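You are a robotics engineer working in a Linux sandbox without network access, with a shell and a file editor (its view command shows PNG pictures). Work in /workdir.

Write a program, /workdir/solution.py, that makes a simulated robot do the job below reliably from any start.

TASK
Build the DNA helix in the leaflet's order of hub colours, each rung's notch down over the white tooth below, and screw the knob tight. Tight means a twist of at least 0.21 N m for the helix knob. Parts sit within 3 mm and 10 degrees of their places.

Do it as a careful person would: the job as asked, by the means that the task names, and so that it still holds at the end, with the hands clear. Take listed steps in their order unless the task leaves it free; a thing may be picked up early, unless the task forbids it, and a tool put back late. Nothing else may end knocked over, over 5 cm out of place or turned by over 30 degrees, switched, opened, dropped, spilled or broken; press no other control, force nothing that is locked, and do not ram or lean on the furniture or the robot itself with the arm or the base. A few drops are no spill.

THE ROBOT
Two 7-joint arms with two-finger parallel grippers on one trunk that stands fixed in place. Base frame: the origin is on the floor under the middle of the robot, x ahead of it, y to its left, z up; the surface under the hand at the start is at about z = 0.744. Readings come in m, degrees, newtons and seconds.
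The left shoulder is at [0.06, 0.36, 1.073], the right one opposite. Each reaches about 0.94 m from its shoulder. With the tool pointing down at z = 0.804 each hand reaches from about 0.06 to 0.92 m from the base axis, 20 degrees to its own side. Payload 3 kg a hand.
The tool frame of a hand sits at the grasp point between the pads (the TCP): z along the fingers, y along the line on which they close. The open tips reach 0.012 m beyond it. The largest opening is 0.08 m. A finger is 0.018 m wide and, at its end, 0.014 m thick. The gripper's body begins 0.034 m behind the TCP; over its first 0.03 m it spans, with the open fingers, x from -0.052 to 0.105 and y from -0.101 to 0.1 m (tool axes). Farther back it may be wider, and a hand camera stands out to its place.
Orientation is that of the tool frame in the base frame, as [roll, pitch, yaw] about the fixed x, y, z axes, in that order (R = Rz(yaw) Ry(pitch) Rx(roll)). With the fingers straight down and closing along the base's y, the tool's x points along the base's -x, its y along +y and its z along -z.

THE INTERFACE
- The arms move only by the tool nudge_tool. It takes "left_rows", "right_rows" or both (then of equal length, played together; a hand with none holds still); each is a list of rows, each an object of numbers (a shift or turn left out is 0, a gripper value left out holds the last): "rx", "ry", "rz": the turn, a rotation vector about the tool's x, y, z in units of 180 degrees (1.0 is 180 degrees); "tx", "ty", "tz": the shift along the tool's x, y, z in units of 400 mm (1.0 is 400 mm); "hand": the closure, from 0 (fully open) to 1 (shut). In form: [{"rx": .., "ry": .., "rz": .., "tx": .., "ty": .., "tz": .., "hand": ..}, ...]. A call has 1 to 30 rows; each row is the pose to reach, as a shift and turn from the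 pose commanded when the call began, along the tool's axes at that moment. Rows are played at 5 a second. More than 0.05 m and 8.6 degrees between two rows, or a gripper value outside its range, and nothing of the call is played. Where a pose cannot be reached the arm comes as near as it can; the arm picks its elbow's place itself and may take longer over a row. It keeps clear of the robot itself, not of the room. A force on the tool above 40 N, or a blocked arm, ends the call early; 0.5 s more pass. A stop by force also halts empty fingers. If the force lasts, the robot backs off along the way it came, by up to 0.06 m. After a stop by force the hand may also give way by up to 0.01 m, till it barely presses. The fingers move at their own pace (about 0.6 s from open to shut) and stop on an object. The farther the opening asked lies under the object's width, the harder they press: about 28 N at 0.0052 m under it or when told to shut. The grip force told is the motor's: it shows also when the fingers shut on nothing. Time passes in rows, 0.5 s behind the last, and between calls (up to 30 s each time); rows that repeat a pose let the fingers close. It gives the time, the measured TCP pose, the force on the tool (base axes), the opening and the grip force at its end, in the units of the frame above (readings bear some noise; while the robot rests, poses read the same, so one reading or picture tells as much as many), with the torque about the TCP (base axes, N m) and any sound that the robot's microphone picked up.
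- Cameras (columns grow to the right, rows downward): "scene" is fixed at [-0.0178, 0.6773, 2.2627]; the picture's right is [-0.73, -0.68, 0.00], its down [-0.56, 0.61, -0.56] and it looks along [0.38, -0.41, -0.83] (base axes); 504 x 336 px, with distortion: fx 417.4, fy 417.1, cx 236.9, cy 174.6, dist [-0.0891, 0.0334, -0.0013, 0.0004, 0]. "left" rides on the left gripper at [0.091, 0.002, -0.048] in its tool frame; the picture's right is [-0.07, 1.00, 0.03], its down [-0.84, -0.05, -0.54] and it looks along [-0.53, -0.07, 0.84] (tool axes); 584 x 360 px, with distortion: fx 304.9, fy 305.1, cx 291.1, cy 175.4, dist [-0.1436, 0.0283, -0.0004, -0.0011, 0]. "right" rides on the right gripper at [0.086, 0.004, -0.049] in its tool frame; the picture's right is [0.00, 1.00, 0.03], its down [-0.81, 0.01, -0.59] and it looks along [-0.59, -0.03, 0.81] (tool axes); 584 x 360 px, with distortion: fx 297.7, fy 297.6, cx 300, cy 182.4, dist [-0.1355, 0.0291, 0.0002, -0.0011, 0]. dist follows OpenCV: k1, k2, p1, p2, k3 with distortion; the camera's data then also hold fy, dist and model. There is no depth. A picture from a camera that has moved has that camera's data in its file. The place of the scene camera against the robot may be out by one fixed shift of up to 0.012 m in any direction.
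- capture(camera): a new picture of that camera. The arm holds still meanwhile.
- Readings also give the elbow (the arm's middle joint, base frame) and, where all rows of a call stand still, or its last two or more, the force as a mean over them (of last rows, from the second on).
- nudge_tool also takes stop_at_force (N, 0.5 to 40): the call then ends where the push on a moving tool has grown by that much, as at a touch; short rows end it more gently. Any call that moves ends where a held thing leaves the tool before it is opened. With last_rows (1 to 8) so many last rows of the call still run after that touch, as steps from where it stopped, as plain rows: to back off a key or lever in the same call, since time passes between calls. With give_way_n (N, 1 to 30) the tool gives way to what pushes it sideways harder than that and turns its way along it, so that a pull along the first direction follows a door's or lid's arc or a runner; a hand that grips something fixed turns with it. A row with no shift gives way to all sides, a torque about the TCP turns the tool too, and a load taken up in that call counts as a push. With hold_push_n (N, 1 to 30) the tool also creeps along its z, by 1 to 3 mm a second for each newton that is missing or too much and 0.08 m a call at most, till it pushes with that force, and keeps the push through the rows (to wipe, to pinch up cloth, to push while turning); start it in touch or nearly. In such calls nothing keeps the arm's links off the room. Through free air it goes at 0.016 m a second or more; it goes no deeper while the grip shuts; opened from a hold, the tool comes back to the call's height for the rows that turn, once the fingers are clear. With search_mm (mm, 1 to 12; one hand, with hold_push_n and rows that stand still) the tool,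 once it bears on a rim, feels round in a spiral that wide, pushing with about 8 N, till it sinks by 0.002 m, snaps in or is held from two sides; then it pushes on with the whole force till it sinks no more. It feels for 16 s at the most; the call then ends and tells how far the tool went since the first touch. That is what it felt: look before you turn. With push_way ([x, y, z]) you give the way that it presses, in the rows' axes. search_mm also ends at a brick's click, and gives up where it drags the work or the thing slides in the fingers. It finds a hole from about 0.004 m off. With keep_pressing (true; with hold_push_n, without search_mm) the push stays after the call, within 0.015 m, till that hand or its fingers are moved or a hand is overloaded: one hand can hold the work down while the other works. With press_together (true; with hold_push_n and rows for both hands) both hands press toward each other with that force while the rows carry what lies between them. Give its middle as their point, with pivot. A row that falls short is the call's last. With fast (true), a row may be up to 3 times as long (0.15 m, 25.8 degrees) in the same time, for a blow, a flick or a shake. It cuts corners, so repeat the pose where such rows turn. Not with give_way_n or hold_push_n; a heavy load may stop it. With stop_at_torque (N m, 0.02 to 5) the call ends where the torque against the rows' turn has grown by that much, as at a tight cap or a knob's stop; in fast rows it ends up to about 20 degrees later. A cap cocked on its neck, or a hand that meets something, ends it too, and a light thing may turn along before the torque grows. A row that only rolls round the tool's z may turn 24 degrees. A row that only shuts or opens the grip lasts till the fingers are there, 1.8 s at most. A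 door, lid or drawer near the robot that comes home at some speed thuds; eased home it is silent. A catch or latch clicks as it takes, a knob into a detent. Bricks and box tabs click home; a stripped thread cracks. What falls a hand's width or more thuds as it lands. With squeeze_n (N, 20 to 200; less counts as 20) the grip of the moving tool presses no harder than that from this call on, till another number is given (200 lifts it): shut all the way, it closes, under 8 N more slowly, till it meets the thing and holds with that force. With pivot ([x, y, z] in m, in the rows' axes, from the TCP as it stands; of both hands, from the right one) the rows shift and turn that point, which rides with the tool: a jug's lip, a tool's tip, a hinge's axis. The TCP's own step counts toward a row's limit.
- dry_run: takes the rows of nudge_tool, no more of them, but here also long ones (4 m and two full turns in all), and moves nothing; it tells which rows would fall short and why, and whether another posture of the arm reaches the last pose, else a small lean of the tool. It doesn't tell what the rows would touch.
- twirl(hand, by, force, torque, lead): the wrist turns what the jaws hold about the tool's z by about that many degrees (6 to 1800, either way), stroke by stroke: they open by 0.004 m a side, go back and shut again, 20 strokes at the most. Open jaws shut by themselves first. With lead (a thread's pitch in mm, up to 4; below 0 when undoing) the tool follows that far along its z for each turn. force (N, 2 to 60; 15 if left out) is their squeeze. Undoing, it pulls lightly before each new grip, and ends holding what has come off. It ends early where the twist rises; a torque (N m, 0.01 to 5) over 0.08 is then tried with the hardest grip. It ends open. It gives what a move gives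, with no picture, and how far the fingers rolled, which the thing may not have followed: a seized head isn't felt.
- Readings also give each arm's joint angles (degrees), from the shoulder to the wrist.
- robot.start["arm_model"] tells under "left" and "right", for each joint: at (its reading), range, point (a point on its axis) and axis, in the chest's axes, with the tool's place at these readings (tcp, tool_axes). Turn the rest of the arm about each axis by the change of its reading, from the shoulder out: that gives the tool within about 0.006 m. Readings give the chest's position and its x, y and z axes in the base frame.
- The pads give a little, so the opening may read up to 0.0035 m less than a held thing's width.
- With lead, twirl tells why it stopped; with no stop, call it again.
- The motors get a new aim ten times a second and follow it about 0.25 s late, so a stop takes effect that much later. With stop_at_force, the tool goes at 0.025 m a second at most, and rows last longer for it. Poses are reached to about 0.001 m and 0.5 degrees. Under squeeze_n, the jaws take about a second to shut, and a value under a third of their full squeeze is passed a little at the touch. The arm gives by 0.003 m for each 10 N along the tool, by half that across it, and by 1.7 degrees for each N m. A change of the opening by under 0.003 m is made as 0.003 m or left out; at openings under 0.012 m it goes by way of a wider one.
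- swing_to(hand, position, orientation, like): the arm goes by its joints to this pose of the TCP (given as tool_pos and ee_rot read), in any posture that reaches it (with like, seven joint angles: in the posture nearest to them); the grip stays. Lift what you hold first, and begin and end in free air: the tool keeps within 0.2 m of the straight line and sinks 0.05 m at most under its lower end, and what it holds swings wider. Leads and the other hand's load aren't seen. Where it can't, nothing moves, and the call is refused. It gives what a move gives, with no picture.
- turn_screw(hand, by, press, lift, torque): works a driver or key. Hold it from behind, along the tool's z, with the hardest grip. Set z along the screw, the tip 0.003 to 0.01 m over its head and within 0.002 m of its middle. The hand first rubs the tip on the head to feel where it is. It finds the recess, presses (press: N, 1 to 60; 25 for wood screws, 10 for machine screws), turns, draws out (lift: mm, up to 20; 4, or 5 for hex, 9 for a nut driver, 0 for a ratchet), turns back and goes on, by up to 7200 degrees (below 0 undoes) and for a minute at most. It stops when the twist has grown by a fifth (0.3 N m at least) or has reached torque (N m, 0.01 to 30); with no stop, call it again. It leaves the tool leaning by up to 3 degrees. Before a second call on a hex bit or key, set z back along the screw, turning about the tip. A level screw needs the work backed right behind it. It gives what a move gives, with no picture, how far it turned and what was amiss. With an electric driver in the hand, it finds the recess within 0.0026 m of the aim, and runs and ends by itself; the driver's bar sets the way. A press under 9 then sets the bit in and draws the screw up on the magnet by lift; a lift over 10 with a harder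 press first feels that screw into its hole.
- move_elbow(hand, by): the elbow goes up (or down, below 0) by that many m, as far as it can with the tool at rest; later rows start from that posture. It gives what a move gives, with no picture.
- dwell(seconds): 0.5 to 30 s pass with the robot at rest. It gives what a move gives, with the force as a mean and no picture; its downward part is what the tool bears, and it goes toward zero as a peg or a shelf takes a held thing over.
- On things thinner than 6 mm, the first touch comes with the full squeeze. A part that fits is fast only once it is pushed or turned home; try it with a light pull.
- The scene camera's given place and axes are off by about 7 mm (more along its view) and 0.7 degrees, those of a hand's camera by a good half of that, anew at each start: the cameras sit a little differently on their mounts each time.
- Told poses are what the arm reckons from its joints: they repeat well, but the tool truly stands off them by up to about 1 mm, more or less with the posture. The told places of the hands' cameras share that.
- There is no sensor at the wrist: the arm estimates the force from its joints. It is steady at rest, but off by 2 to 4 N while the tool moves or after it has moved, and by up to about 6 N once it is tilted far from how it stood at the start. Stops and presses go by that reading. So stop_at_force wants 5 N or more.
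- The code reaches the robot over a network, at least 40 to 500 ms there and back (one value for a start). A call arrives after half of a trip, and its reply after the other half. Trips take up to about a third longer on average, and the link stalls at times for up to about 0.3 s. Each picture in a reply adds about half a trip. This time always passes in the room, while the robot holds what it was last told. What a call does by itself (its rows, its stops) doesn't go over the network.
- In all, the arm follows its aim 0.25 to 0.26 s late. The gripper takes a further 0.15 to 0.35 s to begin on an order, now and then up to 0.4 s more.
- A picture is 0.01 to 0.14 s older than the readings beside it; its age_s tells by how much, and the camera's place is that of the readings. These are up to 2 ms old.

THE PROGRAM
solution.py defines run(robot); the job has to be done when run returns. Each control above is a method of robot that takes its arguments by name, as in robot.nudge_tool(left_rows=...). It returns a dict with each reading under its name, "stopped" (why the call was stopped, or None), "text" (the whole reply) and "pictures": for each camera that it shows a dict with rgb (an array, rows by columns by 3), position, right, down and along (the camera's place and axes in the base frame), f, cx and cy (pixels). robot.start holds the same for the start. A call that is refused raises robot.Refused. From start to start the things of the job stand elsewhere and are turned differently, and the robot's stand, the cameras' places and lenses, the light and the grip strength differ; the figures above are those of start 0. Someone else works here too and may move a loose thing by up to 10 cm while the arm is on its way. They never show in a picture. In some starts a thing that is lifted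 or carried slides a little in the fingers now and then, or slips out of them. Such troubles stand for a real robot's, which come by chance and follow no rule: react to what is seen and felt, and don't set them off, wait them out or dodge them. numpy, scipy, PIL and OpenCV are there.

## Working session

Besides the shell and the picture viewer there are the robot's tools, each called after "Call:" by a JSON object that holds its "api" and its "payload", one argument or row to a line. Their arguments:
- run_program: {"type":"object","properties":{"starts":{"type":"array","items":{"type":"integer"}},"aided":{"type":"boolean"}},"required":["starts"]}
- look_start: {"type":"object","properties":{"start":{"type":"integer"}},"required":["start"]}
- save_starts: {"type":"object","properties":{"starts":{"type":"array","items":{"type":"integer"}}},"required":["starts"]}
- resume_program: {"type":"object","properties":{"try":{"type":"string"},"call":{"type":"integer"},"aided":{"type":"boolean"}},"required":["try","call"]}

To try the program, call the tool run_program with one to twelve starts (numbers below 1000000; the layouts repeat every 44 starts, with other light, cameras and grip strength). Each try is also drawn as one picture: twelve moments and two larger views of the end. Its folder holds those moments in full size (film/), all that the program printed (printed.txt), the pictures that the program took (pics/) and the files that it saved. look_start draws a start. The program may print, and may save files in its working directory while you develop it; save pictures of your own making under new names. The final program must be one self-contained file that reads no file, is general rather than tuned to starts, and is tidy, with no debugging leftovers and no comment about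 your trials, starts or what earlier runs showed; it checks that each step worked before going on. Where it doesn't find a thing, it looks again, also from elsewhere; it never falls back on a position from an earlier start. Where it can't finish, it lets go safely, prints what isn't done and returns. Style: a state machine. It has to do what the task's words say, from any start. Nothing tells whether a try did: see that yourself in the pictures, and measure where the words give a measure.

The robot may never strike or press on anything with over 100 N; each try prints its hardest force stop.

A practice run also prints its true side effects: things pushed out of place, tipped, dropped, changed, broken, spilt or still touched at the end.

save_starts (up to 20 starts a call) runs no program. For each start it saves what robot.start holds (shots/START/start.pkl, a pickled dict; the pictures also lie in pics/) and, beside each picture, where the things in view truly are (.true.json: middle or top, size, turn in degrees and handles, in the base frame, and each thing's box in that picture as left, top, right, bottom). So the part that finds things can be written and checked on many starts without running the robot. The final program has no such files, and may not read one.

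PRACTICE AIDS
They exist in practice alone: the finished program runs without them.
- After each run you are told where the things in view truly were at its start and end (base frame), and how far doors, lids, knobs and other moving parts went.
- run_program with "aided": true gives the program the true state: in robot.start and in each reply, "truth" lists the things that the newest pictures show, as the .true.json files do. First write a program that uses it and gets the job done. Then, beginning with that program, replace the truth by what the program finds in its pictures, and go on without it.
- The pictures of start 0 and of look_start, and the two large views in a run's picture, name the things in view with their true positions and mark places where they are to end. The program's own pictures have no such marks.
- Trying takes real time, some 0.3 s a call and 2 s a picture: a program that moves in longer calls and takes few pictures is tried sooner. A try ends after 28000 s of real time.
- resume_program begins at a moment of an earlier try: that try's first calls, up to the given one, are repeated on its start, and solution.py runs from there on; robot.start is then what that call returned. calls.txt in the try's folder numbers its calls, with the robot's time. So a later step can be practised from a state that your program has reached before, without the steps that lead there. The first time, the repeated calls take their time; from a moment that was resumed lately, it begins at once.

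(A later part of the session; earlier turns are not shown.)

```bash
cd /workdir && sed -n 314,570p src/p4_job.py
```

```text
TIGHT, SURELY_TIGHT = 0.21, 0.3
OVER_TOOTH, NEARLY_DOWN = 0.0035, 0.0022
PATIENCE = 120
SEARCH = sorted(product(range(-4, 5), range(-2, 3)), key=lambda xy: xy[0] ** 2 + 3 * xy[1] ** 2)
CALIBRATION_STANCES = ((0.28, -70, -20.0), (0.28, -35, 15.0), (0.2, 0, -25.0), (0.26, 0, 22.0),
                       (0.2, 10, 0.0), (0.24, 45, -15.0), (0.2, 85, 5.0), (0.24, 120, -10.0))
Plan = namedtuple("Plan", "cost arm grip thing target")


class State(Enum):
    SURVEY = auto()
    CALIBRATE = auto()
    READ = auto()
    MEASURE_STAND = auto()
    FETCH = auto()
    DRAW_NEAR = auto()
    ALIGN = auto()
    THREAD = auto()
    CHECK_RUNG = auto()
    CLEAR_TIP = auto()
    RESEAT = auto()
    RUN_DOWN = auto()
    TIGHTEN = auto()
    CHECK_KNOB = auto()
    RECOVER = auto()
    GIVE_UP = auto()
    DONE = auto()


class Job(Crew):
    """One method for each state; each returns the next state."""

    def __init__(self, robot):
        super().__init__(robot)
        self.calibrated = self.stand_measured = self.stand_yaw_known = False
        self.led_home = self.wary = False
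        self.order = self.placer = self.goal = self.entry = self.misfit = self.came_from = None
        self.survey_shots, self.looked_in_vain, self.twists = [], [], []
        self.knob_gap = 0.0
        self.false_starts, self.patience = 0, PATIENCE

    def run(self, state=State.SURVEY):
        """Each step uses up patience, a trouble more of it; each part that is set renews it."""
        while state is not State.DONE:
            self.patience -= 1
            try:
                following = getattr(self, state.name.lower())()
            except (Trouble, ValueError, cv2.error) as trouble:
                print(f"{state.name}: {trouble}")
                self.patience -= 4
                following = State.DONE if state is State.GIVE_UP else State.RECOVER
            self.came_from, state = state, following
            if self.patience <= 0 and state is not State.DONE:
                state = State.GIVE_UP

    # ---- looking round
    def survey(self):
        room, self.survey_shots = self.room, []
        for x, spread, yaw in ((0.6, 0.235, 0.0), (0.52, 0.15, 25.0), (0.66, 0.2, -20.0)):
            for arm in self.arms:
                for step, tilt in ((-0.04, -18.0), (0.04, -3.0)):
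                    place = np.array([x + step, arm.sign * spread - 0.065, room.table + 0.375])
                    self.travel(arm, Pose(place, yaw * arm.sign, tilt))
                    self.open_hand(arm)
                    self.survey_shots.append((arm, arm.snap()))
            if self.take_stock(self.survey_shots):
                break
        if room.stand is None or not room.rungs + room.stack:
            raise Trouble("the kit is not to be seen")
        if not self.calibrated:
            return State.CALIBRATE
        if self.order is None:
            return State.READ
        if not self.stand_measured:
            return State.MEASURE_STAND
        return self.go_on()

    def go_on(self):
        """A part that is not on the table may be on the rod."""
        room = self.room
        if len(room.rungs) + len(room.stack) < RUNG_COUNT:
            return State.CHECK_RUNG
        if len(room.stack) == RUNG_COUNT and not room.knob:
            return State.CHECK_KNOB
        room.rod_taken = False
        return State.FETCH

    def take_stock(self, shots):
        """Finds all things in these shots, and tells whether nothing is missing."""
        room = self.room
        for arm in self.arms:
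            arm.cast *= colour_cast([arm.develop(shot) for taker, shot in shots if taker is arm],
                                    level_grid(*room.inner_patch(), 0.005))
        stands = find_stands([arm.develop(shot) for arm, shot in shots], *room.inner_patch(),
                             room.stack_parts())
        if not stands:
            return False
        if room.stand is None or gap(stands[0], room.stand.p) > 0.005:
            room.stand = Thing(stands[0], room.stand.yaw if room.stand else 0.0)
            self.stand_measured = False
        views = [arm.develop(shot, room.screens()) for arm, shot in shots]
        room.trays = find_trays(views, *room.patch())
        room.rungs = []
        for rung in self.rungs_in(views, 0.5):
            if room.is_free(rung.p, 0.028):
                room.rungs.append(rung)
        if self.order:
            self.add_fallen_rungs(views)
        knobs = [] if room.rod_taken and len(room.stack) == RUNG_COUNT else self.knobs_in(views)
        room.knob = Thing(min(knobs, key=self.vain_looks)) if knobs else None
        if not self.calibrated:
            return len(room.rungs) >= RUNG_COUNT - 2 and len(room.trays) == 2
        knob = room.knob is not None and not (self.looked_in_vain and not room.rungs)
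        parts = len(room.rungs) + len(room.stack) + knob + room.rod_taken
        return parts == RUNG_COUNT + 1 and len(room.trays) == 2

    def rungs_in(self, views, support):
        """The sightings of rungs in these views, the closest first."""
        sightings = [(np.linalg.norm(rung.p - view.frame.p), rung) for view in views
                     for rung in find_rungs(view, *self.room.patch(), self.room.ground, support)]
        return [rung for _, rung in sorted(sightings, key=lambda sighting: sighting[0])]

    def add_fallen_rungs(self, views):
        """A rung that is still missing may lie askew or on another one, and so fit badly."""
        room = self.room
        missing = Counter(self.order[len(room.stack) + room.rod_taken:])
        missing.subtract(rung.colour for rung in room.rungs)
        for support in (0.45, 0.3, 0.15):
            for rung in self.rungs_in(views, support) if +missing else []:
                if (missing[rung.colour] > 0 and room.on_table(rung.p)
                        and not self.vain_looks(rung.p) and not any(map(rung.is_like, room.rungs))):
                    room.rungs.append(rung)
                    missing[rung.colour] -= 1

    def knobs_in(self, views):
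        """The places on the table where something like the knob shows, the likeliest first."""
        room = self.room
        middle, *halves = room.patch()
        places = find_knobs(views, middle + UP * TRAY_FLOOR / 2, *halves, room.on_table, 0.4)
        return [room.ground(p) for p in places if room.is_free(p, 0.025)]

    def vain_looks(self, place):
        """How often a close look has found nothing there."""
        return sum(gap(place, spot) < 0.02 for spot in self.looked_in_vain)

    def calibrate(self):
        """Feels the table's height, and finds how the cameras sit from views of the rungs."""
        room, shots = self.room, list(self.survey_shots)
        table = self.feel_table(self.nearest_first(room.stand.p)[0])
        for thing in [room.stand, *room.trays, *room.rungs]:
            thing.p[2] += table - room.table
        room.table = table
        for arm in self.arms:
            nearest = sorted(room.rungs, key=lambda rung: gap(rung.p, arm.shoulder))[:3]
            middle = np.mean([rung.p for rung in nearest], axis=0)
            shots += [(arm, self.look(arm, middle, (distance, distance + 0.05, distance + 0.1),
                                      turn * arm.sign, (tilt, tilt / 2)))
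                      for distance, turn, tilt in CALIBRATION_STANCES]
        for _ in range(2):
            fixes = fit_mounts([
                (self.arms.index(arm), arm.develop(shot), rung) for arm, shot in shots if shot
                for rung in find_rungs(arm.develop(shot), *room.patch(), room.ground)])
            if fixes is None:
                raise Trouble("the cameras' views do not agree")
            for arm, fix in zip(self.arms, fixes):
                arm.fix = arm.fix @ fix
        self.calibrated = True
        return State.SURVEY

    def feel_table(self, arm):
        spot = self.bare_spots()[0]
        pose = arm.unwound(Pose(spot + UP * 0.012, bearing(spot - arm.shoulder)))
        arm.spread(0.02)
        self.travel(arm, pose.shifted(UP * 0.04))
        for step in (0.002, 0.0006):
            if arm.feel_to(pose.shifted(-UP * 0.025), step, force=6.0):
                raise Trouble("the table is not to be felt")
            height = arm.tool().p[2] - 0.012
            arm.move(arm.aim.shifted(UP * 0.005))
        arm.move(pose.shifted(UP * 0.06))
        return height

    def read(self):
        room = self.room
        counts = Counter(rung.colour for rung in room.rungs)
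        if counts.total() != RUNG_COUNT:
            raise Trouble(f"{counts.total()} rungs are to be seen")
        target = room.stand.p + (0.3, 0.0, HEADER_HEIGHT)
        votes = Counter()
        for attempt, arm in enumerate(np.repeat(self.nearest_first(target), 5)):
            turn = (0, 8, -8, 16, -16)[attempt % 5] - bearing(target - arm.shoulder)
            nearest = 0.3 + 0.02 * (attempt % 3) if attempt else 0.42
            shot = self.look(arm, target, np.arange(nearest, 0.62, 0.025), turn + self.forward(),
                             (32.0, 26.0, 38.0))
            header = shot and find_header(arm.develop(shot), room.stand.p)
            if not header:
                continue
            target[1] = header.p[1] - 0.05
            reading = read_header(arm.develop(shot), header, counts)
            if reading:
                order, room.sheet = reading
                target = room.sheet((0.0, -0.05, 0.0))
                votes[order] += 1
                if 2 * votes[order] - votes.total() >= 2:
                    self.order = order
                    print("The leaflet's order:", ", ".join(order))
                    return State.SURVEY
        raise Trouble("the leaflet is not to be read")

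    def measure_stand(self):
        """Finds the rod's place and the way that the topmost tooth points."""
        room, level = self.room, len(self.room.stack)
        views = self.views_of(room.seat(level))
        base = fit_outline(views, BASE_PARTS + room.stack_parts(), room.stand.frame,
                           flat_spread(0.004, 0.0), reaches=LONG_REACHES)
        fit = fit_outline(views, BASE_PARTS + ROD_PARTS, base.frame, flat_spread(0.001, 0.0))
        if fit.support < 0.3:
            raise Trouble("the stand is not where it was")
        room.stand.p = fit.frame.p
        if level == RUNG_COUNT or self.stand_yaw_known and self.go_on() is State.CHECK_RUNG:
            yaw = room.stand.yaw
        elif level == 0:
            yaw = find_tooth(views, room.stand.p)
        else:
            top = find_threaded(views, self.place_of(level - 1), room.stand.p)
            yaw = top and top.yaw - TWIST * (level - 1)
        if yaw is None:
            raise Trouble("the topmost tooth is not to be seen")
        room.stand.yaw = yaw
        self.stand_measured = self.stand_yaw_known = True
        return self.go_on()

    def check_stand(self, view, rod_shows=True):
        """Makes sure that this view has the stand where it was, before a hand moves on near it."""
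        room, seat = self.room, self.room.seat(len(self.room.stack))
        base = fit_outline([view], BASE_PARTS + room.stack_parts(), room.stand.frame,
                           flat_spread(0.002, 0.0))
        gone = not rod_shows or base.seen > 70 and base.support < 0.32
        if gone and not self.missed_before(seat):
            self.missed_at.append(seat)
            self.stand_measured = False
            raise Trouble("the stand is not where it was")

    def views_of(self, target):
        """Views of a point on the rod's axis from several sides."""
        sides, views = ((40.0, (10, 20, 0)), (-15.0, (0, 10, 20)), (-70.0, (10, 20, 0))), []
        for arm, (turn, tilts) in product(self.arms, sides):
            shot = self.look(arm, target, (0.2, 0.23, 0.26, 0.3), turn * arm.sign, tilts)
            if shot:
                views.append(arm.develop(shot))
                self.check_stand(views[-1])
        if not views:
            raise Trouble("no camera gets a view of the stand")
        return views

    def close_views(self, place, turns, tilts):
        """Yields the nearer hand's views of the place from these sides. It has to lean back
```

```bash
cd /workdir && sed -n 570,808p src/p4_job.py
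```

```text
        """Yields the nearer hand's views of the place from these sides. It has to lean back
        to see a place near its shoulder."""
        arm = self.nearest_first(place)[0]
        for turn in turns:
            aim = (arm, place, (0.2, 0.24, 0.28, 0.33), turn * arm.sign)
            shot = self.look(*aim, tilts) or self.look(*aim, (-20.0, -35.0))
            if shot:
                yield arm.develop(shot, self.room.screens())

    def look_down(self, place):
        """A steep, close view, which brings the rungs and trays there up to date."""
        room = self.room
        view = next(self.close_views(place, (0.0, 60.0, -60.0), (-8.0, 5.0, 18.0)), None)
        if view is None:
            raise Trouble(f"no camera gets a view of {place.round(3)}")
        for tray in room.trays:
            fit = fit_outline([view], TRAY_PARTS, tray.frame, flat_spread(0.003, 1.0))
            if fit.seen > 60 and fit.support > 0.35:
                tray.p, tray.yaw = fit.frame.p, upright(fit.frame).yaw
        seen = find_rungs(view, place, 0.13, 0.13, room.ground)
        room.rungs = seen + [old for old in room.rungs if not any(map(old.is_like, seen))]
        if len(room.rungs) + len(room.stack) > RUNG_COUNT:
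            raise Trouble("a rung has been moved")
        return view

    def look_round(self, place):
        return list(self.close_views(place, (-65.0, 0.0, 65.0), (22.0, 12.0, 0.0)))

    def look_at_rung(self, sought):
        """The rung as a close look finds it. One view will do if it plainly lies flat, face up."""
        room, view = self.room, self.look_down(sought.p)
        listed = min((rung for rung in room.rungs if rung.colour == sought.colour),
                     key=lambda rung: gap(rung.p, sought.p))
        plain = listed is not sought and not sought.roll and gap(listed.p, sought.p) < 0.01
        if plain and not self.wary and lettering([view], listed) > 0:
            return listed
        support, rung = rung_as_it_lies([view, *self.look_round(sought.p)], listed)
        if support < 0.4:
            self.looked_in_vain.append(sought.p)
            raise Trouble(f"the {sought.name} is not where it was")
        flat = Thing(room.ground(rung.p), rung.yaw, rung.colour)
        low = rung.middle[2] < flat.middle[2] + 0.002
        if low and abs(rung.roll) < 15.0 and abs(rung.lean) < 3.0:
            rung = flat
        room.remove(listed)
        room.add(rung)
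        return rung

    def look_at_knob(self, sought):
        """The knob as a close look finds it."""
        room, views = self.room, self.look_round(sought.p)
        self.look_down(sought.p)
        for place in views and find_knobs(views, sought.p, 0.04, 0.04, room.on_table, 0.0):
            support, knob = knob_as_it_lies(views, room.ground(place))
            if support > 0.5 and room.is_free(knob.p, 0.02):
                room.knob = knob
                return knob
        self.looked_in_vain.append(sought.p)
        raise Trouble("the knob is not where it was")

    # ---- fetching
    def place_of(self, level):
        """The part of this level as it is to sit on the stand."""
        colour = self.order[level] if level < RUNG_COUNT else ""
        return Thing(self.room.seat(level), self.room.stand.yaw + TWIST * level, colour)

    def hover(self, arm, grip, goal):
        """The pose that has the goal's part just over the rod's tip."""
        rise = self.room.table + ROD_TOP + HOVER - goal.p[2]
        return arm.unwound(grip.on(goal)).shifted(UP * rise)

    def can_lead(self, arm, grip, goal, margin):
        """Whether the hand can go with this grip all the way along the rod."""
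        obstacles = self.room.obstacles(without=self.room.stand)
        seated = arm.unwound(grip.on(goal))
        return all(arm.reaches(pose, margin, LEAST_BEND)
                   and obstacles.clearance(arm, pose, grip.opening) > margin
                   for pose in (seated, *seated.towards(self.hover(arm, grip, goal), 0.02, 90.0)))

    def placing_cost(self, arm, grip, goal):
        if not self.can_lead(arm, grip, goal, 0.003):
            return np.inf
        seated = arm.unwound(grip.on(goal))
        watching, _ = next(self.watch_posts(arm, grip, goal), (np.inf, None))
        return (abs(arm.twist(seated)) / 200 + 5 * max(0.06 - arm.spare_reach(seated), 0.0)
                + max(EASY_BEND - arm.bend(seated), 0.0) / 10 + watching)

    def placings(self, goal):
        """The (arm, grip) pairs that can bring the goal's part down the rod, the best first."""
        grips = THREADING_GRIPS if goal.colour else [SCREWING_GRIP]
        options = [(min(self.placing_cost(arm, grip, way) for way in goal.turnings()), arm, grip)
                   for arm, grip in product(self.arms, grips)]
        options.sort(key=lambda option: option[0])
        return [(arm, grip) for cost, arm, grip in options if cost < min(options[0][0] + 0.5, 10)]

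    def watch_posts(self, placer, grip, goal):
        """Yields (cost, pose) for the other hand to see the held part and the rod from the side."""
        watcher, hub = self.other(placer), self.room.stand.p + UP * (ROD_TOP + HOVER + 0.008)
        hover, seated = self.hover(placer, grip, goal), placer.unwound(grip.on(goal))
        hand = hand_cloud(grip.width)
        spots = hover.frame(hand[:, :3])

        def cost(stance):
            distance, yaw, tilt = stance
            return abs(abs(yaw - hover.yaw) - 90) / 60 + 5 * (distance - 0.28) + abs(tilt - 32) / 60

        yaws = hover.yaw + np.outer((-1, 1), np.arange(45, 151, 15)).ravel()
        stances = product((0.28, 0.32, 0.37, 0.43, 0.5), yaws, (32.0, 42.0, 52.0, 22.0))
        for stance in sorted(stances, key=cost):
            pose = watcher.facing(hub - UP * 0.03, *stance)
            eye = pose.frame(watcher.mount.p)
            sight = np.linspace(eye, hub + unit(eye - hub) * HUB_RADIUS, 40)
            if (watcher.reaches(pose, 0.01)
                    and min(watcher.apart(pose, placer, held) for held in (hover, seated)) > 0.05
                    and np.min(np.linalg.norm(sight[:, None] - spots, axis=2) - hand[:, 3]) > 0.004
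                    and next(self.vantages(watcher, hub - UP * 0.03, [stance]), None)):
                yield cost(stance), pose

    def plan_fetch(self, thing, placings, room):
        """How to take the thing: straight to the rod if a placing hand can grip it as it lies,
        else to a place on the table where one can. None if it is out of reach."""
        obstacles, emptied = room.obstacles(), room.obstacles(without=thing)
        level = thing.tipped(0.0).around(thing.middle) if thing.colour else thing.tipped(0.0)

        def ways(arm, grip, margin=MARGINS[0]):
            free = [way for way in (level if thing.fallen else thing).turnings()
                    if self.can_grip(arm, grip, way, obstacles, margin)]
            return sorted(free, key=lambda way: abs(arm.twist(arm.unwound(grip.on(way)))))

        for arm, grip in [] if thing.lean or thing.roll else placings:
            for way in ways(arm, grip):
                return Plan(-1.0, arm, grip, way, None)
        targets = list(islice(self.layings(*placings[0], level, emptied), 70))
        for margin, grip, arm in product(MARGINS, carrying_grips(bool(thing.colour)),
                                         self.nearest_first(thing.p)):
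            for way, target in product(ways(arm, grip, margin)[:1], targets):
                for turned_target in target.turnings():
                    if self.can_lay(arm, grip, turned_target, emptied):
                        return Plan(grip.cost + 10 * MARGINS.index(margin), arm, grip, way,
                                    turned_target)
        return None

    def plan_righting(self, thing):
        """How to take a fallen thing and set it down as near to upright as the hand can turn it."""
        emptied = self.room.obstacles(without=thing)
        holds = [(arm, grip, way) for tilt, arm, way
                 in product(RIGHTING_TILTS, self.nearest_first(thing.p), thing.turnings())
                 for grip in righting_grips(way, tilt) if self.can_grip(arm, grip, way, emptied)]
        for angle, (arm, grip, way) in product(np.arange(0.0, abs(thing.fallen) + 10, 10.0), holds):
            tipped = way.tipped(np.copysign(angle, way.fallen))
            if min(RIGHTING_TILTS) <= grip.on(tipped).tilt <= max(RIGHTING_TILTS):
                for target in self.layings(arm, grip, tipped, emptied, spots=6):
                    return Plan(0.0, arm, grip, way, target)
        return None

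    def can_wait(self, thing, placings):
        """Low for a thing that is easy to take now, or that the growing stack will shut in."""
        later = replace(self.room, stack=[thing] * RUNG_COUNT)
        plans = [self.plan_fetch(thing, placings, room) for room in (self.room, later)]
        cost_now, cost_later = (plan.cost if plan else 40.0 for plan in plans)
        return cost_now - 0.5 * cost_later

    def fetch(self):
        room, goal = self.room, self.place_of(len(self.room.stack))
        placings = self.placings(goal)
        if not placings or self.spare_over(room.stand.p) < 0.0:
            return State.DRAW_NEAR
        things = [thing for thing in (*room.rungs, room.knob)
                  if thing and thing.colour == goal.colour]
        if not things:
            raise Trouble(f"no {goal.name} is to be seen")
        if self.lost_at is None:
            thing = min(things, key=lambda thing: self.can_wait(thing, placings))
        else:
            thing, self.lost_at = min(things, key=lambda thing: gap(thing.p, self.lost_at)), None
        thing = self.look_at_rung(thing) if thing.colour else self.look_at_knob(thing)
        plan = thing.fallen and self.plan_righting(thing) or self.plan_fetch(thing, placings, room)
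        if plan is None:
            self.slide_clear(thing)
            raise Trouble(f"the {goal.name} could not be gripped where it lay")
        self.park(self.other(plan.arm))
        if not self.pick_up(plan.arm, plan.grip, plan.thing):
            raise Trouble(f"the {goal.name} did not come into the hand")
        if plan.target:
            self.put_down(plan.arm, plan.target)
            return State.FETCH
        self.placer = plan.arm
        self.goal = min(goal.turnings(),
                        key=lambda way: self.placing_cost(plan.arm, plan.grip, way))
        return State.ALIGN

    def spare_over(self, foot):
        """How much reach the nearer arm has to spare over the knob, if the stand is there."""
        arm = self.nearest_first(foot)[0]
        top = foot + SCREWING_GRIP.local.p + UP * (ROD_TOP + ABOVE)
        return arm.spare_reach(Pose(top, bearing(top - arm.shoulder)))

    def draw_near(self):
        """Takes a stand that is out of reach by its rod, and sets it a little nearer."""
        room, arm = self.room, self.nearest_first(self.room.stand.p)[0]
        outward, others = bearing(room.stand.p - arm.shoulder), Obstacles(room.loose_solids(), 0.0)
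        feet = [room.stand.p - heading(outward + turn) * way
                for way in (0.04, 0.025, 0.012) for turn in range(-75, 76, 15)]
        foot = max((foot for foot in feet if others.distance(foot[None])[0] > BASE_RADIUS + 0.004),
                   key=self.spare_over, default=None)
        poses = [pinch(room.stand.p, outward, tilt, max(ROD_TOP - 0.025, room.stack_top() + 0.004))
                 for tilt in (20.0, 30.0, 40.0)]
        pose = next((pose for pose in poses if arm.reaches(pose.shifted(UP * ABOVE), 0.01)), None)
        if foot is None or pose is None:
            raise Trouble("the stand is out of reach")
        self.park(self.other(arm))
        arm.spread(0.03)
        self.travel(arm, pose.shifted(UP * ABOVE), within=0.001)
        if arm.feel_to(pose) and abs(arm.spread(0.0) - 2 * ROD_RADIUS) < 0.0035:
            lifted = pose.shifted(UP * 0.014)
            arm.move(lifted, step=0.003, within=0.008)
            arm.feel_to(lifted.shifted(foot - room.stand.p))
            arm.feel_to(arm.aim.at_height(pose.p[2] - 0.004), step=0.001, force=30.0)
            room.stand.p, self.stand_measured = foot, False
        self.let_go(arm, 0.03)
        self.patience -= 8
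        return State.SURVEY

    # ---- bringing a part down the rod
    def sight_rod(self, view):
        """The level direction across this view, and how far the rod shows off its place."""
        room = self.room
        across, offset = rod_offset(view, room.stand.p, self.goal.p[2] - room.table + 0.006)
        self.check_stand(view, rod_shows=offset is not None)
        return across, offset or 0.0

    def sight_held(self, view):
        """The held part's frame in the other hand's view, if it still sits well in the fingers."""
        placer = self.placer
        self.check_hold(placer)
        expected = placer.held_frame()
        fit = fit_thing([view], parts_of(placer.held), expected,
                        (0.004, 0.0002, 0.003, 0.3, 4.0, 0.3), placer.fingers(0.001))
        slide = expected.inverse() @ fit.frame
```

```bash
cd /workdir && cat src/p3_motion.py
```

```text
# ---------------------------------------------------------------------------- the room
class Trouble(Exception):
    """A step did not work."""


class Stuck(Trouble):
    """An arm touches nothing, but its joints do not get it to its aim."""


def cloud(xs, ys, zs, pad):
    return [(*point, pad) for point in product(xs, ys, zs)]


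@lru_cache
def hand_cloud(opening):
    """Points of the hand in the tool's frame, each with the room that it wants around it.
    Only the first TIP_POINTS may come near the floor."""
    def fingers(xs, depths, zs, pad):
        return cloud(xs, np.outer((-1, 1), opening / 2 + np.array(depths)).ravel(), zs, pad)

    return np.array(
        fingers(np.linspace(-0.009, 0.009, 5), np.linspace(0, 0.014, 4), (0.012, 0.006, 0), 0.001)
        + fingers((-0.009, 0, 0.009), (0, 0.009, 0.018), (-0.008, -0.016), 0.002)
        + fingers((-0.01, 0.01), (0, 0.013, 0.026), (-0.028,), 0.004)
        + cloud((-0.022, 0, 0.022), np.linspace(-0.09, 0.09, 11), (-0.044, -0.07, -0.1), 0.012)
        + cloud((-0.046,), (-0.01, 0, 0.01), (-0.05, -0.075), 0.008)
        + cloud((0.079,), (-0.016, -0.005, 0.005, 0.016), (-0.034,), 0.004)
        + cloud((0.092,), (-0.016, -0.005, 0.005, 0.016), (-0.047,), 0.004)
        + cloud((0.105,), (-0.016, -0.005, 0.005, 0.016), (-0.06,), 0.004)
        + [(0.075, 0, -0.07, 0.018), (0.05, 0, -0.09, 0.018),
           (0, 0, -0.14, 0.06), (0, 0, -0.21, 0.075)])


TIP_POINTS = 120
RUNG_CLOUD = np.array(cloud(np.linspace(-0.05, 0.05, 7), (-0.011, 0.011), (0.008,), 0.008))
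KNOB_CLOUD = np.array([(0.0, 0.0, 0.012, 0.016)])
Solid = namedtuple("Solid", "frame half rounding")


def cloud_of(thing):
    return RUNG_CLOUD if thing.colour else KNOB_CLOUD


def post(foot, radius, height):
    return Solid(placed(foot), (radius, radius, height), radius)


def rung_solids(rung):
    frame, top = rung.frame, HUB_HEIGHT + TOOTH_HEIGHT
    shapes = [(0.0, (HUB_RADIUS, HUB_RADIUS, top / 2), HUB_RADIUS),
              (0.0, (CAP_ORBIT, 0.006, 0.006), 0.0),
              *((side * CAP_ORBIT, (0.005, CAP_HALF, HUB_HEIGHT / 2), 0.003) for side in (-1, 1))]
    return [Solid(frame @ placed((x, 0.0, half[2])), half, rounding)
            for x, half, rounding in shapes]


def tray_solids(tray):
    long, wide = TRAY_HALF
    walls = [((side * (long - TRAY_WALL / 2), 0.0, 0.0), (TRAY_WALL / 2, wide, TRAY_RIM))
             for side in (-1, 1)]
    walls += [((0.0, side * (wide - TRAY_WALL / 2), 0.0), (long, TRAY_WALL / 2, TRAY_RIM))
              for side in (-1, 1)]
    return [Solid(tray.frame @ placed(middle), half, 0.0) for middle, half in walls]


class Obstacles:
    """Boxes with rounded upright edges, over a floor."""

    def __init__(self, solids, floor):
        self.floor = floor
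        self.axes = np.array([solid.frame.R for solid in solids])
        self.middles = np.array([solid.frame.p for solid in solids])
        self.halves = np.array([solid.half for solid in solids])
        self.roundings = np.array([solid.rounding for solid in solids])

    def distance(self, points):
        """From each point to the nearest box, up to 0.12; below zero inside a round one."""
        middle = points.mean(axis=0)
        spans = np.linalg.norm(self.halves, axis=1) + np.linalg.norm(points - middle, axis=1).max()
        near = np.linalg.norm(self.middles - middle, axis=1) < spans + 0.12
        rounding = self.roundings[near, None]
        local = (points - self.middles[near, None]) @ self.axes[near]
        out = np.abs(local) - self.halves[near, None]
        x, y, z = out[..., 0] + rounding, out[..., 1] + rounding, out[..., 2]
        level = np.hypot(np.maximum(x, 0), np.maximum(y, 0)) - rounding
        inside = np.minimum(np.maximum(level, z), 0)
        return (np.hypot(np.maximum(level, 0), np.maximum(z, 0)) + inside).min(axis=0, initial=0.12)

    def around(self, thing):
        """The distances from the points of a lying thing to the nearest box."""
        return self.distance(thing.frame(cloud_of(thing)[:, :3]))

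    def clearance(self, arm, pose, opening, load=None):
        """The room that the arm and its load (a cloud in the tool's frame) have to spare."""
        hand, forearm = hand_cloud(round(opening, 3)), arm.forearm(pose)
        spots = hand if load is None else np.vstack([hand, load])
        points = pose.frame(spots[:, :3])
        return min(np.min(self.distance(points) - spots[:, 3]),
                   np.min(self.distance(forearm[:, :3]) - forearm[:, 3]),
                   np.min((points[:, 2] - self.floor - spots[:, 3])[TIP_POINTS:len(hand)]))


@dataclass
class Room:
    """What is known of the table and the things on it. The stack holds the rungs that are set;
    rod_taken says that one more part is, or may be, on the rod."""
    table: float = 0.744
    stand: Thing = None
    sheet: Frame = None
    knob: Thing = None
    trays: list = field(default_factory=list)
    rungs: list = field(default_factory=list)
    stack: list = field(default_factory=list)
    rod_taken: bool = False

    def patch(self):
        """The middle and the half sizes of the part of the table that the arms can reach."""
        return np.array([0.6, -0.08, self.table]), 0.38, 0.66

    def inner_patch(self):
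        """The same for the part that both of them can reach."""
        return np.array([0.65, -0.08, self.table]), 0.25, 0.42

    def leaflet(self):
        """The frame of the leaflet's header, or a guess at it."""
        return self.sheet or placed(self.stand.p + (0.32, 0.0, HEADER_HEIGHT))

    def on_table(self, p):
        """The leaflet stands in the middle of the table's back edge."""
        behind, aside, _ = self.leaflet().inverse()(p)
        return -0.68 < behind < 0.1 and abs(aside) < 0.6

    def ground(self, p):
        """The point of the table or of a tray's floor under p."""
        inside = any(np.all(np.abs(tray.frame.inverse()(p)[:2]) < TRAY_HALF) for tray in self.trays)
        return np.array([p[0], p[1], self.table + TRAY_FLOOR * inside])

    def seat(self, level):
        """The point on the rod's axis where the rung of this level rests."""
        return self.stand.p + UP * (COLLAR_TOP + HUB_HEIGHT * level)

    def stack_top(self):
        return COLLAR_TOP + HUB_HEIGHT * len(self.stack) + 0.025 * self.rod_taken

    def stack_parts(self):
        return [drum(RUNG_HALF, COLLAR_TOP, self.stack_top())] if self.stack else []

    def is_free(self, p, margin):
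        """Whether p lies off the stand and this far from the middle lines of the known rungs."""
        spines = [rung.frame(np.linspace((-0.04, 0, 0), (0.04, 0, 0), 9)) for rung in self.rungs]
        return (gap(p, self.stand.p) > BASE_RADIUS
                and all(gap(p, point) > margin for spine in spines for point in spine))

    def overhang(self, thing):
        """How far the stack's rungs may reach over a lying thing."""
        spots = cloud_of(thing)
        gaps = [gap(point, self.stand.p) for point in thing.frame(spots[:, :3])] - spots[:, 3]
        return max(RUNG_HALF + 0.004 - gaps.min(), 0.0) if self.stack else 0.0

    def wall_between(self, pose, opening):
        """Whether a tray's wall stands between the fingers. It is too thin to show in their
        opening, so they would carry the tray along with what they grip."""
        jaws = cloud((-0.009, 0.0, 0.009), np.linspace(-0.5, 0.5, 19) * opening, (0.012, 0.0), 0.0)
        points = pose.frame(np.array(jaws)[:, :3])
        return any(Obstacles(tray_solids(tray), self.table).distance(points).min() < 0.0015
                   for tray in self.trays)

    def add(self, thing):
        if thing.colour:
            self.rungs.append(thing)
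        else:
            self.knob = thing

    def remove(self, thing):
        if thing.colour:
            self.rungs.remove(min(self.rungs, key=lambda rung: gap(rung.p, thing.p)))
        else:
            self.knob = None

    def screens(self):
        """What stands up from the table and may hide, or be mistaken for, a loose thing."""
        parts = []
        if self.sheet:
            sheet = block((0.0,), np.linspace(-0.5, 0.5, 9) * SHEET_WIDTH,
                          np.linspace(-0.28, 0.01, 7))
            parts += moved([sheet], self.sheet @ placed(np.zeros(3), 0.0, SHEET_LEAN))
        return parts + moved(self.stack_parts(), self.stand.frame)

    def obstacles(self, without=None):
        """All that the hands must keep off, but for one thing. Of the stand, the base and the
        bare rod always count."""
        if self.stand is None:
            everything = Solid(placed((0.8, 0.0, self.table)), (0.4, 1.0, 0.28), 0.0)
            return Obstacles([everything], self.table)
        # Until the leaflet is found, all the room behind the stand counts as taken.
        sheet = self.sheet or placed(self.stand.p + (0.2, 0.0, HEADER_HEIGHT))
        width = SHEET_WIDTH / 2 + 0.015 if self.sheet else 0.6
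        slope = sheet @ placed(np.zeros(3), 0.0, SHEET_LEAN) @ placed((0.094, 0.0, -0.175))
        solids = [Solid(slope, (0.1, width, 0.2), 0.0),
                  Solid(sheet @ placed((0.33, 0.0, 0.0)), (0.3, 1.5, 1.5), 0.0),
                  post(self.stand.p, BASE_RADIUS + 0.002, 0.017)]
        if without is self.stand:
            solids.append(post(self.stand.p, ROD_RADIUS, ROD_TOP))
        else:
            solids += [post(self.stand.p, HUB_RADIUS, COLLAR_TOP + TOOTH_HEIGHT),
                       post(self.stand.p, 0.012, ROD_TOP + 0.003)]
        if without is not self.stand and (self.stack or self.rod_taken):
            solids.append(post(self.stand.p, RUNG_HALF + 0.003, self.stack_top()))
        return Obstacles(solids + self.loose_solids(without), self.table + 0.002)

    def loose_solids(self, without=None):
        solids = [solid for tray in self.trays for solid in tray_solids(tray)]
        solids += [solid for rung in self.rungs if rung is not without
                   for solid in rung_solids(rung)]
        if self.knob not in (None, without):
            solids.append(post(self.knob.p, KNOB_RADIUS + 0.001, KNOB_HEIGHT))
        return solids


# ---------------------------------------------------------------------------- grips
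@dataclass(frozen=True, eq=False)
class Grip:
    """A way to hold a thing: the TCP's pose in the thing's frame, how wide the fingers come
    down, what the opening reads once they hold, and how much it is disliked."""
    local: Pose
    opening: float
    width: float
    cost: float = 0.0

    def on(self, thing):
        """The hand's pose. Its fingers always close along a level line."""
        tilt = self.local.tilt + heading(self.local.yaw) @ (-thing.lean, thing.roll, 0.0)
        return Pose(thing.frame(self.local.p), thing.yaw + self.local.yaw, tilt)

    def load(self, thing):
        """The held thing's cloud in the tool's frame."""
        spots = cloud_of(thing)
        return np.column_stack([self.local.frame.inverse()(spots[:, :3]), spots[:, 3]])


def pinch(spot, yaw, tilt, tips=0.0013):
    """The pose that has the fingers' lowest corners this high and their ends around the spot."""
    sine, cosine = np.sin(np.radians(tilt)), np.cos(np.radians(tilt))
    height = tips + 0.012 * cosine + 0.009 * abs(sine)
    return Pose(spot - heading(yaw) * 0.0095 * sine + UP * height, yaw, tilt)


# The rod passes the hand only if it holds a bar and leans well away from the hub.
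THREADING_TILT = 27.0
THREADING_GRIPS = [Grip(pinch(-0.0312 * heading(yaw), yaw, THREADING_TILT), 0.026, 0.0114)
                   for yaw in (0.0, 180.0)]
SCREWING_GRIP = Grip(pinch(np.zeros(3), 0.0, 0.0, 0.0065), 0.05, 0.031)
TILTS = (0.0, 8.0, 14.0, 20.0, 27.0, -15.0, -27.0)
RIGHTING_TILTS = (-25.0, 20.0, -35.0, 10.0, -15.0, 0.0, 27.0, -45.0, -53.0, 36.0, -62.0)


@lru_cache
def carrying_grips(is_rung):
    """Grips that will do to bring a thing to a better place, the best liked first."""
    grips = []
    if not is_rung:
        for tilt, tips, opening in product((*TILTS, 35.0, -38.0), (0.0055, 0.0142), (0.05, 0.041)):
            cost = abs(tilt) / 30 + (opening < 0.05) / 2 + (tips > 0.01) * (1 + abs(tilt) / 10)
            grips.append(Grip(pinch(np.zeros(3), 0.0, tilt, tips), opening, 0.031, cost))
        return sorted(grips, key=lambda grip: grip.cost)
    for side, yaw, tilt in product((-1, 1), (0.0, 180.0), TILTS):
        lean = abs(tilt) / 60
        for opening, aside, cost in ((0.028, 0, 0.0), (0.021, 0, 0.3), (0.018, 0, 0.7),
                                     (0.018, 0.001, 0.9), (0.018, -0.001, 0.9)):
            spot = np.array([side * 0.0312, aside, 0.0])
            grips.append(Grip(pinch(spot, yaw, tilt), opening, 0.0114, cost + lean))
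        grips += [Grip(pinch(np.zeros(3), yaw + side * skew, tilt), 0.042, 0.031, 2.0 + lean)
                  for skew in (12.0, 28.0)]
        # A cap rises towards its anticlockwise end. Leaning fingers slip off the other one.
        ends = (1, -1) if abs(tilt) < 10.0 else (1,)
        for end, (opening, cost) in product(ends, ((0.024, 1.0), (0.018, 1.4))):
            spot = side * np.array([CAP_ORBIT - 0.0005, end * 0.018, 0.0])
            grips.append(Grip(pinch(spot, yaw + 90.0, tilt), opening, 0.008,
                              cost + lean + (end < 0) * (1.2 + 6 * lean)))
    return sorted(grips, key=lambda grip: grip.cost)


def righting_grips(thing, tilt):
    """Yields grips, with the hand at this tilt, that close along the axis about which the thing
    has fallen over: on the two sides of the knob's head, or on an upper end of a rung's cap."""
    frame = thing.frame
    if not thing.colour:
        spot = thing.p + UP * (0.0165 if thing.lean == 180 else 0.021)
        yield Grip(Pose(frame.inverse()(spot), 0.0, tilt + thing.lean), 0.045, 0.031)
        return
    ends = sorted(product((-1, 1), repeat=2), key=lambda end: -np.prod(end) * frame.R[2, 2])
    for (side, end), way in product(ends, (-1, 1)):
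        along = Pose(thing.p, thing.yaw + 90.0 * way, tilt).frame.R[:, 2]
        _, outward, across = along @ frame.R
        if outward * end < 0.1:
            tips = frame((side * (CAP_ORBIT - 0.001), end * (0.0075 + 0.009 * abs(across)),
                          HUB_HEIGHT / 2 + side * end * 0.003 + 0.006 * across))
            tips[2] = max(tips[2], thing.p[2] + 0.0013 + 0.009 * np.hypot(*along[:2]))
            local = Pose(frame.inverse()(tips - along * 0.012), 90.0 * way, tilt - thing.roll * way)
            yield Grip(local, 0.024, 0.008)


def touches(thing):
    """Ways to set the shut fingers on the thing's top, the most upright first."""
    spots = [(0.0, KNOB_HEIGHT)]
    if thing.colour:
        spots = [(0.0, HUB_HEIGHT), (0.0312, BAR_HIGH), (-0.0312, BAR_HIGH)]
    tilts = (0.0, 15.0, 27.0, 35.0, -35.0, 42.0, -50.0)
    return [Grip(pinch(heading(yaw) * 0.00017 * tilt + (x, 0.0, 0.0), yaw, tilt, top), 0.0, 0.0)
            for (x, top), tilt, yaw in product(spots, tilts, np.arange(0.0, 360.0, 15.0))]


# ---------------------------------------------------------------------------- the arms
OPEN = 0.08
UPPER_ARM, LOWER_ARM = 0.327, 0.393
EASY_BEND, LEAST_BEND, MOST_TWIST = 8.0, -20.0, 138.0
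HAND_BALLS = np.array([(0, -0.06, -0.07, 0.055), (0, 0, -0.07, 0.06), (0, 0.06, -0.07, 0.055),
                       (0, -0.035, -0.01, 0.035), (0, 0.035, -0.01, 0.035),
                       (0.085, 0, -0.055, 0.035), (0, 0, -0.14, 0.06), (0, 0, -0.22, 0.07)])
# How far from the wrist towards the elbow, how far towards the other arm, and the radius.
FOREARM_BALLS = np.array([(0.0, 0.0, 0.075), (0.0, 0.08, 0.075), (0.06, 0.085, 0.065),
                          (0.12, 0.07, 0.065), (0.18, 0.03, 0.075), (0.25, 0.0, 0.08),
                          (0.32, 0.0, 0.08), (0.39, 0.0, 0.08)])


class Arm:
    """One arm with its hand and camera. The readings are shared with the other arm."""

    def __init__(self, robot, readings, side):
        self.robot, self.readings, self.side = robot, readings, side
        self.sign = 1 if side == "left" else -1
        self.shoulder = np.array([0.06, 0.36 * self.sign, readings["chest position"][2]])
        self.aim = Pose(np.zeros(3), 0.0)
        self.resume()
        self.opening = OPEN
        self.held = self.grip = None
        self.failed_poses = deque(maxlen=4)
        picture = robot.capture(camera=side)["pictures"][side]
        self.mount = self.tool().inverse() @ told_frame(picture)
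        self.cast = np.ones(3)
        self.fix = placed(np.zeros(3))

    def reading(self, name):
        return np.array(self.readings[f"{self.side}_{name}"], float)

    def call(self, control, **arguments):
        """Runs a control, keeps its readings, and tells why it stopped, if it did."""
        try:
            reply = getattr(self.robot, control)(**arguments)
        except self.robot.Refused as refusal:
            raise Trouble(f"the {self.side} arm refused {control}: {refusal}") from refusal
        self.readings.update(reply)
        return reply["stopped"]

    def tool(self):
        return placed(self.reading("tool_pos"), *self.reading("ee_rot")[::-1])

    def resume(self):
        """Takes the measured pose as the commanded one."""
        self.aim = Pose.of(self.tool(), self.aim.yaw)

    def miss(self, pose):
        return self.tool().offset(pose.frame)

    # ---- reach
    def wrist(self, pose):
        along = pose.frame.R[:, 2]
        flange = pose.p - 0.207 * along
        inward = self.shoulder - flange
        return flange + 0.088 * unit(inward - along * (inward @ along))

    def twist(self, pose):
        """How far the last joint is from the middle of its travel."""
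        return pose.yaw - bearing(pose.p - self.shoulder) + 45.0 * self.sign

    def limb(self, pose):
        """The wrist's place and the direction from there to the elbow, with the elbow up."""
        wrist = self.wrist(pose)
        way = unit(wrist - self.shoulder)
        stretch = min(np.linalg.norm(wrist - self.shoulder), 0.719)
        along = (stretch ** 2 + UPPER_ARM ** 2 - LOWER_ARM ** 2) / (2 * stretch)
        rise = np.sqrt(max(UPPER_ARM ** 2 - along ** 2, 0.0))
        return wrist, unit(self.shoulder + way * along + unit(UP - way * way[2]) * rise - wrist)

    def bend(self, pose):
        """How far the wrist is bent inwards. Where it passes straight, it may flip over, and
        then winds up against its stops."""
        wrist, back = self.limb(pose)
        plane = np.array([-UP, unit((wrist - self.shoulder) * (1, 1, 0))])
        return bearing(plane @ -back) - bearing(plane @ pose.frame.R[:, 2]) - 12.0

    def spare_reach(self, pose):
        """How far the arm is from its limits: stretched out, folded up, or the wrist bent back
        or twisted to its stop. A degree counts as 4 mm."""
        stretch = np.linalg.norm(self.wrist(pose) - self.shoulder)
        return min(0.717 - stretch, stretch - 0.25, 0.004 * (self.bend(pose) - LEAST_BEND),
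                   0.004 * (MOST_TWIST - abs(self.twist(pose))))

    def reaches(self, pose, spare, bend=EASY_BEND):
        return self.bend(pose) >= bend and self.spare_reach(pose) >= spare

    def unwound(self, pose):
        """The same pose with its yaw counted so that the last joint can follow."""
        twist = self.twist(pose)
        return replace(pose, yaw=pose.yaw + wrap(twist) - twist)

    def forearm(self, pose):
        """Balls (x, y, z, radius) that cover the wrist and the forearm, with the elbow up."""
        wrist, back = self.limb(pose)
        inward = unit(np.cross(back, pose.frame.R[:, 2])) * self.sign
        return np.column_stack([wrist + FOREARM_BALLS[:, :2] @ (back, inward), FOREARM_BALLS[:, 2]])

    def bulk(self, pose):
        hand = np.column_stack([pose.frame(HAND_BALLS[:, :3]), HAND_BALLS[:, 3]])
        return np.vstack([hand, self.forearm(pose)])

    def apart(self, pose, other, other_pose=None):
        """The gap between this arm at that pose and the other arm."""
        mine, theirs = self.bulk(pose)[:, None], other.bulk(other_pose or other.aim)
        spans = np.linalg.norm(mine[..., :3] - theirs[:, :3], axis=2)
        return np.min(spans - mine[..., 3] - theirs[:, 3])

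    # ---- moving
    def play(self, poses, closure=None, **options):
        """Plays poses as rows, and tells why the robot stopped, if it did."""
        for first in range(0, len(poses), 30):
            rows = []
            for pose in poses[first:first + 30]:
                step = self.aim.frame.inverse() @ pose.frame
                turn = Rotation.from_matrix(step.R).as_rotvec() / np.pi
                rows.append(dict(zip(("tx", "ty", "tz", "rx", "ry", "rz"),
                                     map(float, (*step.p / 0.4, *turn)))))
                if closure is not None:
                    rows[-1]["hand"] = closure
            stopped = self.call("nudge_tool", **{f"{self.side}_rows": rows}, **options)
            self.aim = poses[first + len(rows) - 1]
            if stopped:
                self.resume()
                return stopped
        return None

    def move(self, *goals, step=0.04, within=0.004):
        """Goes through free air by way of these poses, and makes sure that it arrives."""
        for _ in range(3):
            poses = [self.aim]
            for goal in goals:
                poses += poses[-1].towards(goal, step, 7.5)
            stopped = self.play(poses[1:] + poses[-1:])
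            if stopped:
                raise Trouble(f"the {self.side} arm was stopped: {stopped}")
            if self.miss(goals[-1]) > within:
                self.play([self.aim] * 2)
            if self.miss(goals[-1]) <= within:
                return
            self.raise_elbow()
            self.resume()
            goals = goals[-1:]
        if self.miss(goals[-1]) > within + 0.002:
            raise Stuck(f"the {self.side} arm does not get to {goals[-1].p.round(3)}")

    def raise_elbow(self):
        """Left to itself, the elbow wanders aside move by move, till a joint meets its stop."""
        if abs(self.reading("joint angles")[2]) > 28.0:
            self.call("move_elbow", hand=self.side, by=0.3)

    def wound_up(self):
        return np.abs(self.reading("joint angles")[[2, 4]]).max() > 60.0

    def swing(self, goal):
        """Goes to the goal by the joints, into a plain posture. This needs room all round."""
        turn = -self.sign * bearing(goal.p - self.shoulder)
        angles = Rotation.from_matrix(goal.frame.R).as_euler("xyz", degrees=True)
        self.call("swing_to", hand=self.side, position=goal.p.tolist(),
                  orientation=angles.tolist(), like=[turn, -30.0, 0.0, 150.0, 0.0, 60.0, turn])
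        self.aim = goal
        self.resume()

    def feel_to(self, goal, step=0.003, force=8.0):
        """Creeps to the goal. False if something is in the way. The force reading wanders, so
        a stop counts only if the hand gets no farther when it tries again."""
        for _ in range(6):
            before = self.aim.p
            if not self.play(self.aim.towards(goal, step, 1.5) + [goal], stop_at_force=force):
                return True
            if np.linalg.norm(self.aim.p - before) < 0.002:
                break
            step = min(step, 0.001)
        return False

    def spread(self, opening):
        """Sets the fingers to this opening; 0 grips. Returns what the opening then reads."""
        self.opening = opening
        self.play([self.aim], closure=1.0 - opening / OPEN)
        self.play([self.aim], closure=1.0 - opening / OPEN)
        return float(self.reading("opening"))

    def holds(self):
        return self.held is not None and abs(self.reading("opening") - self.grip.width) < 0.0035

    def held_frame(self):
        return self.tool() @ self.grip.local.frame.inverse()

    def load(self):
        return None if self.held is None else self.grip.load(self.held)

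    # ---- seeing
    def facing(self, target, distance, yaw, tilt):
        """The pose from which the camera has the target a little short of its picture's middle."""
        axes = Pose(np.zeros(3), yaw, tilt).frame.R
        sight = axes @ self.mount.R @ unit(np.array([0.0, -0.05, 1.0]))
        return self.unwound(Pose(target - sight * distance - axes @ self.mount.p, yaw, tilt))

    def fingers(self, margin):
        return moved(finger_parts(float(self.reading("opening")), margin), self.tool())

    def snap(self):
        """A picture, with the fingers' places in it."""
        self.play([self.aim])
        picture = self.robot.capture(camera=self.side)["pictures"][self.side]
        return picture, self.fingers(0.006)

    def develop(self, shot, screens=()):
        picture, fingers = shot
        return View(picture, told_frame(picture) @ self.fix, self.cast, [*fingers, *screens])

    def view(self, screens=()):
        return self.develop(self.snap(), screens)
```

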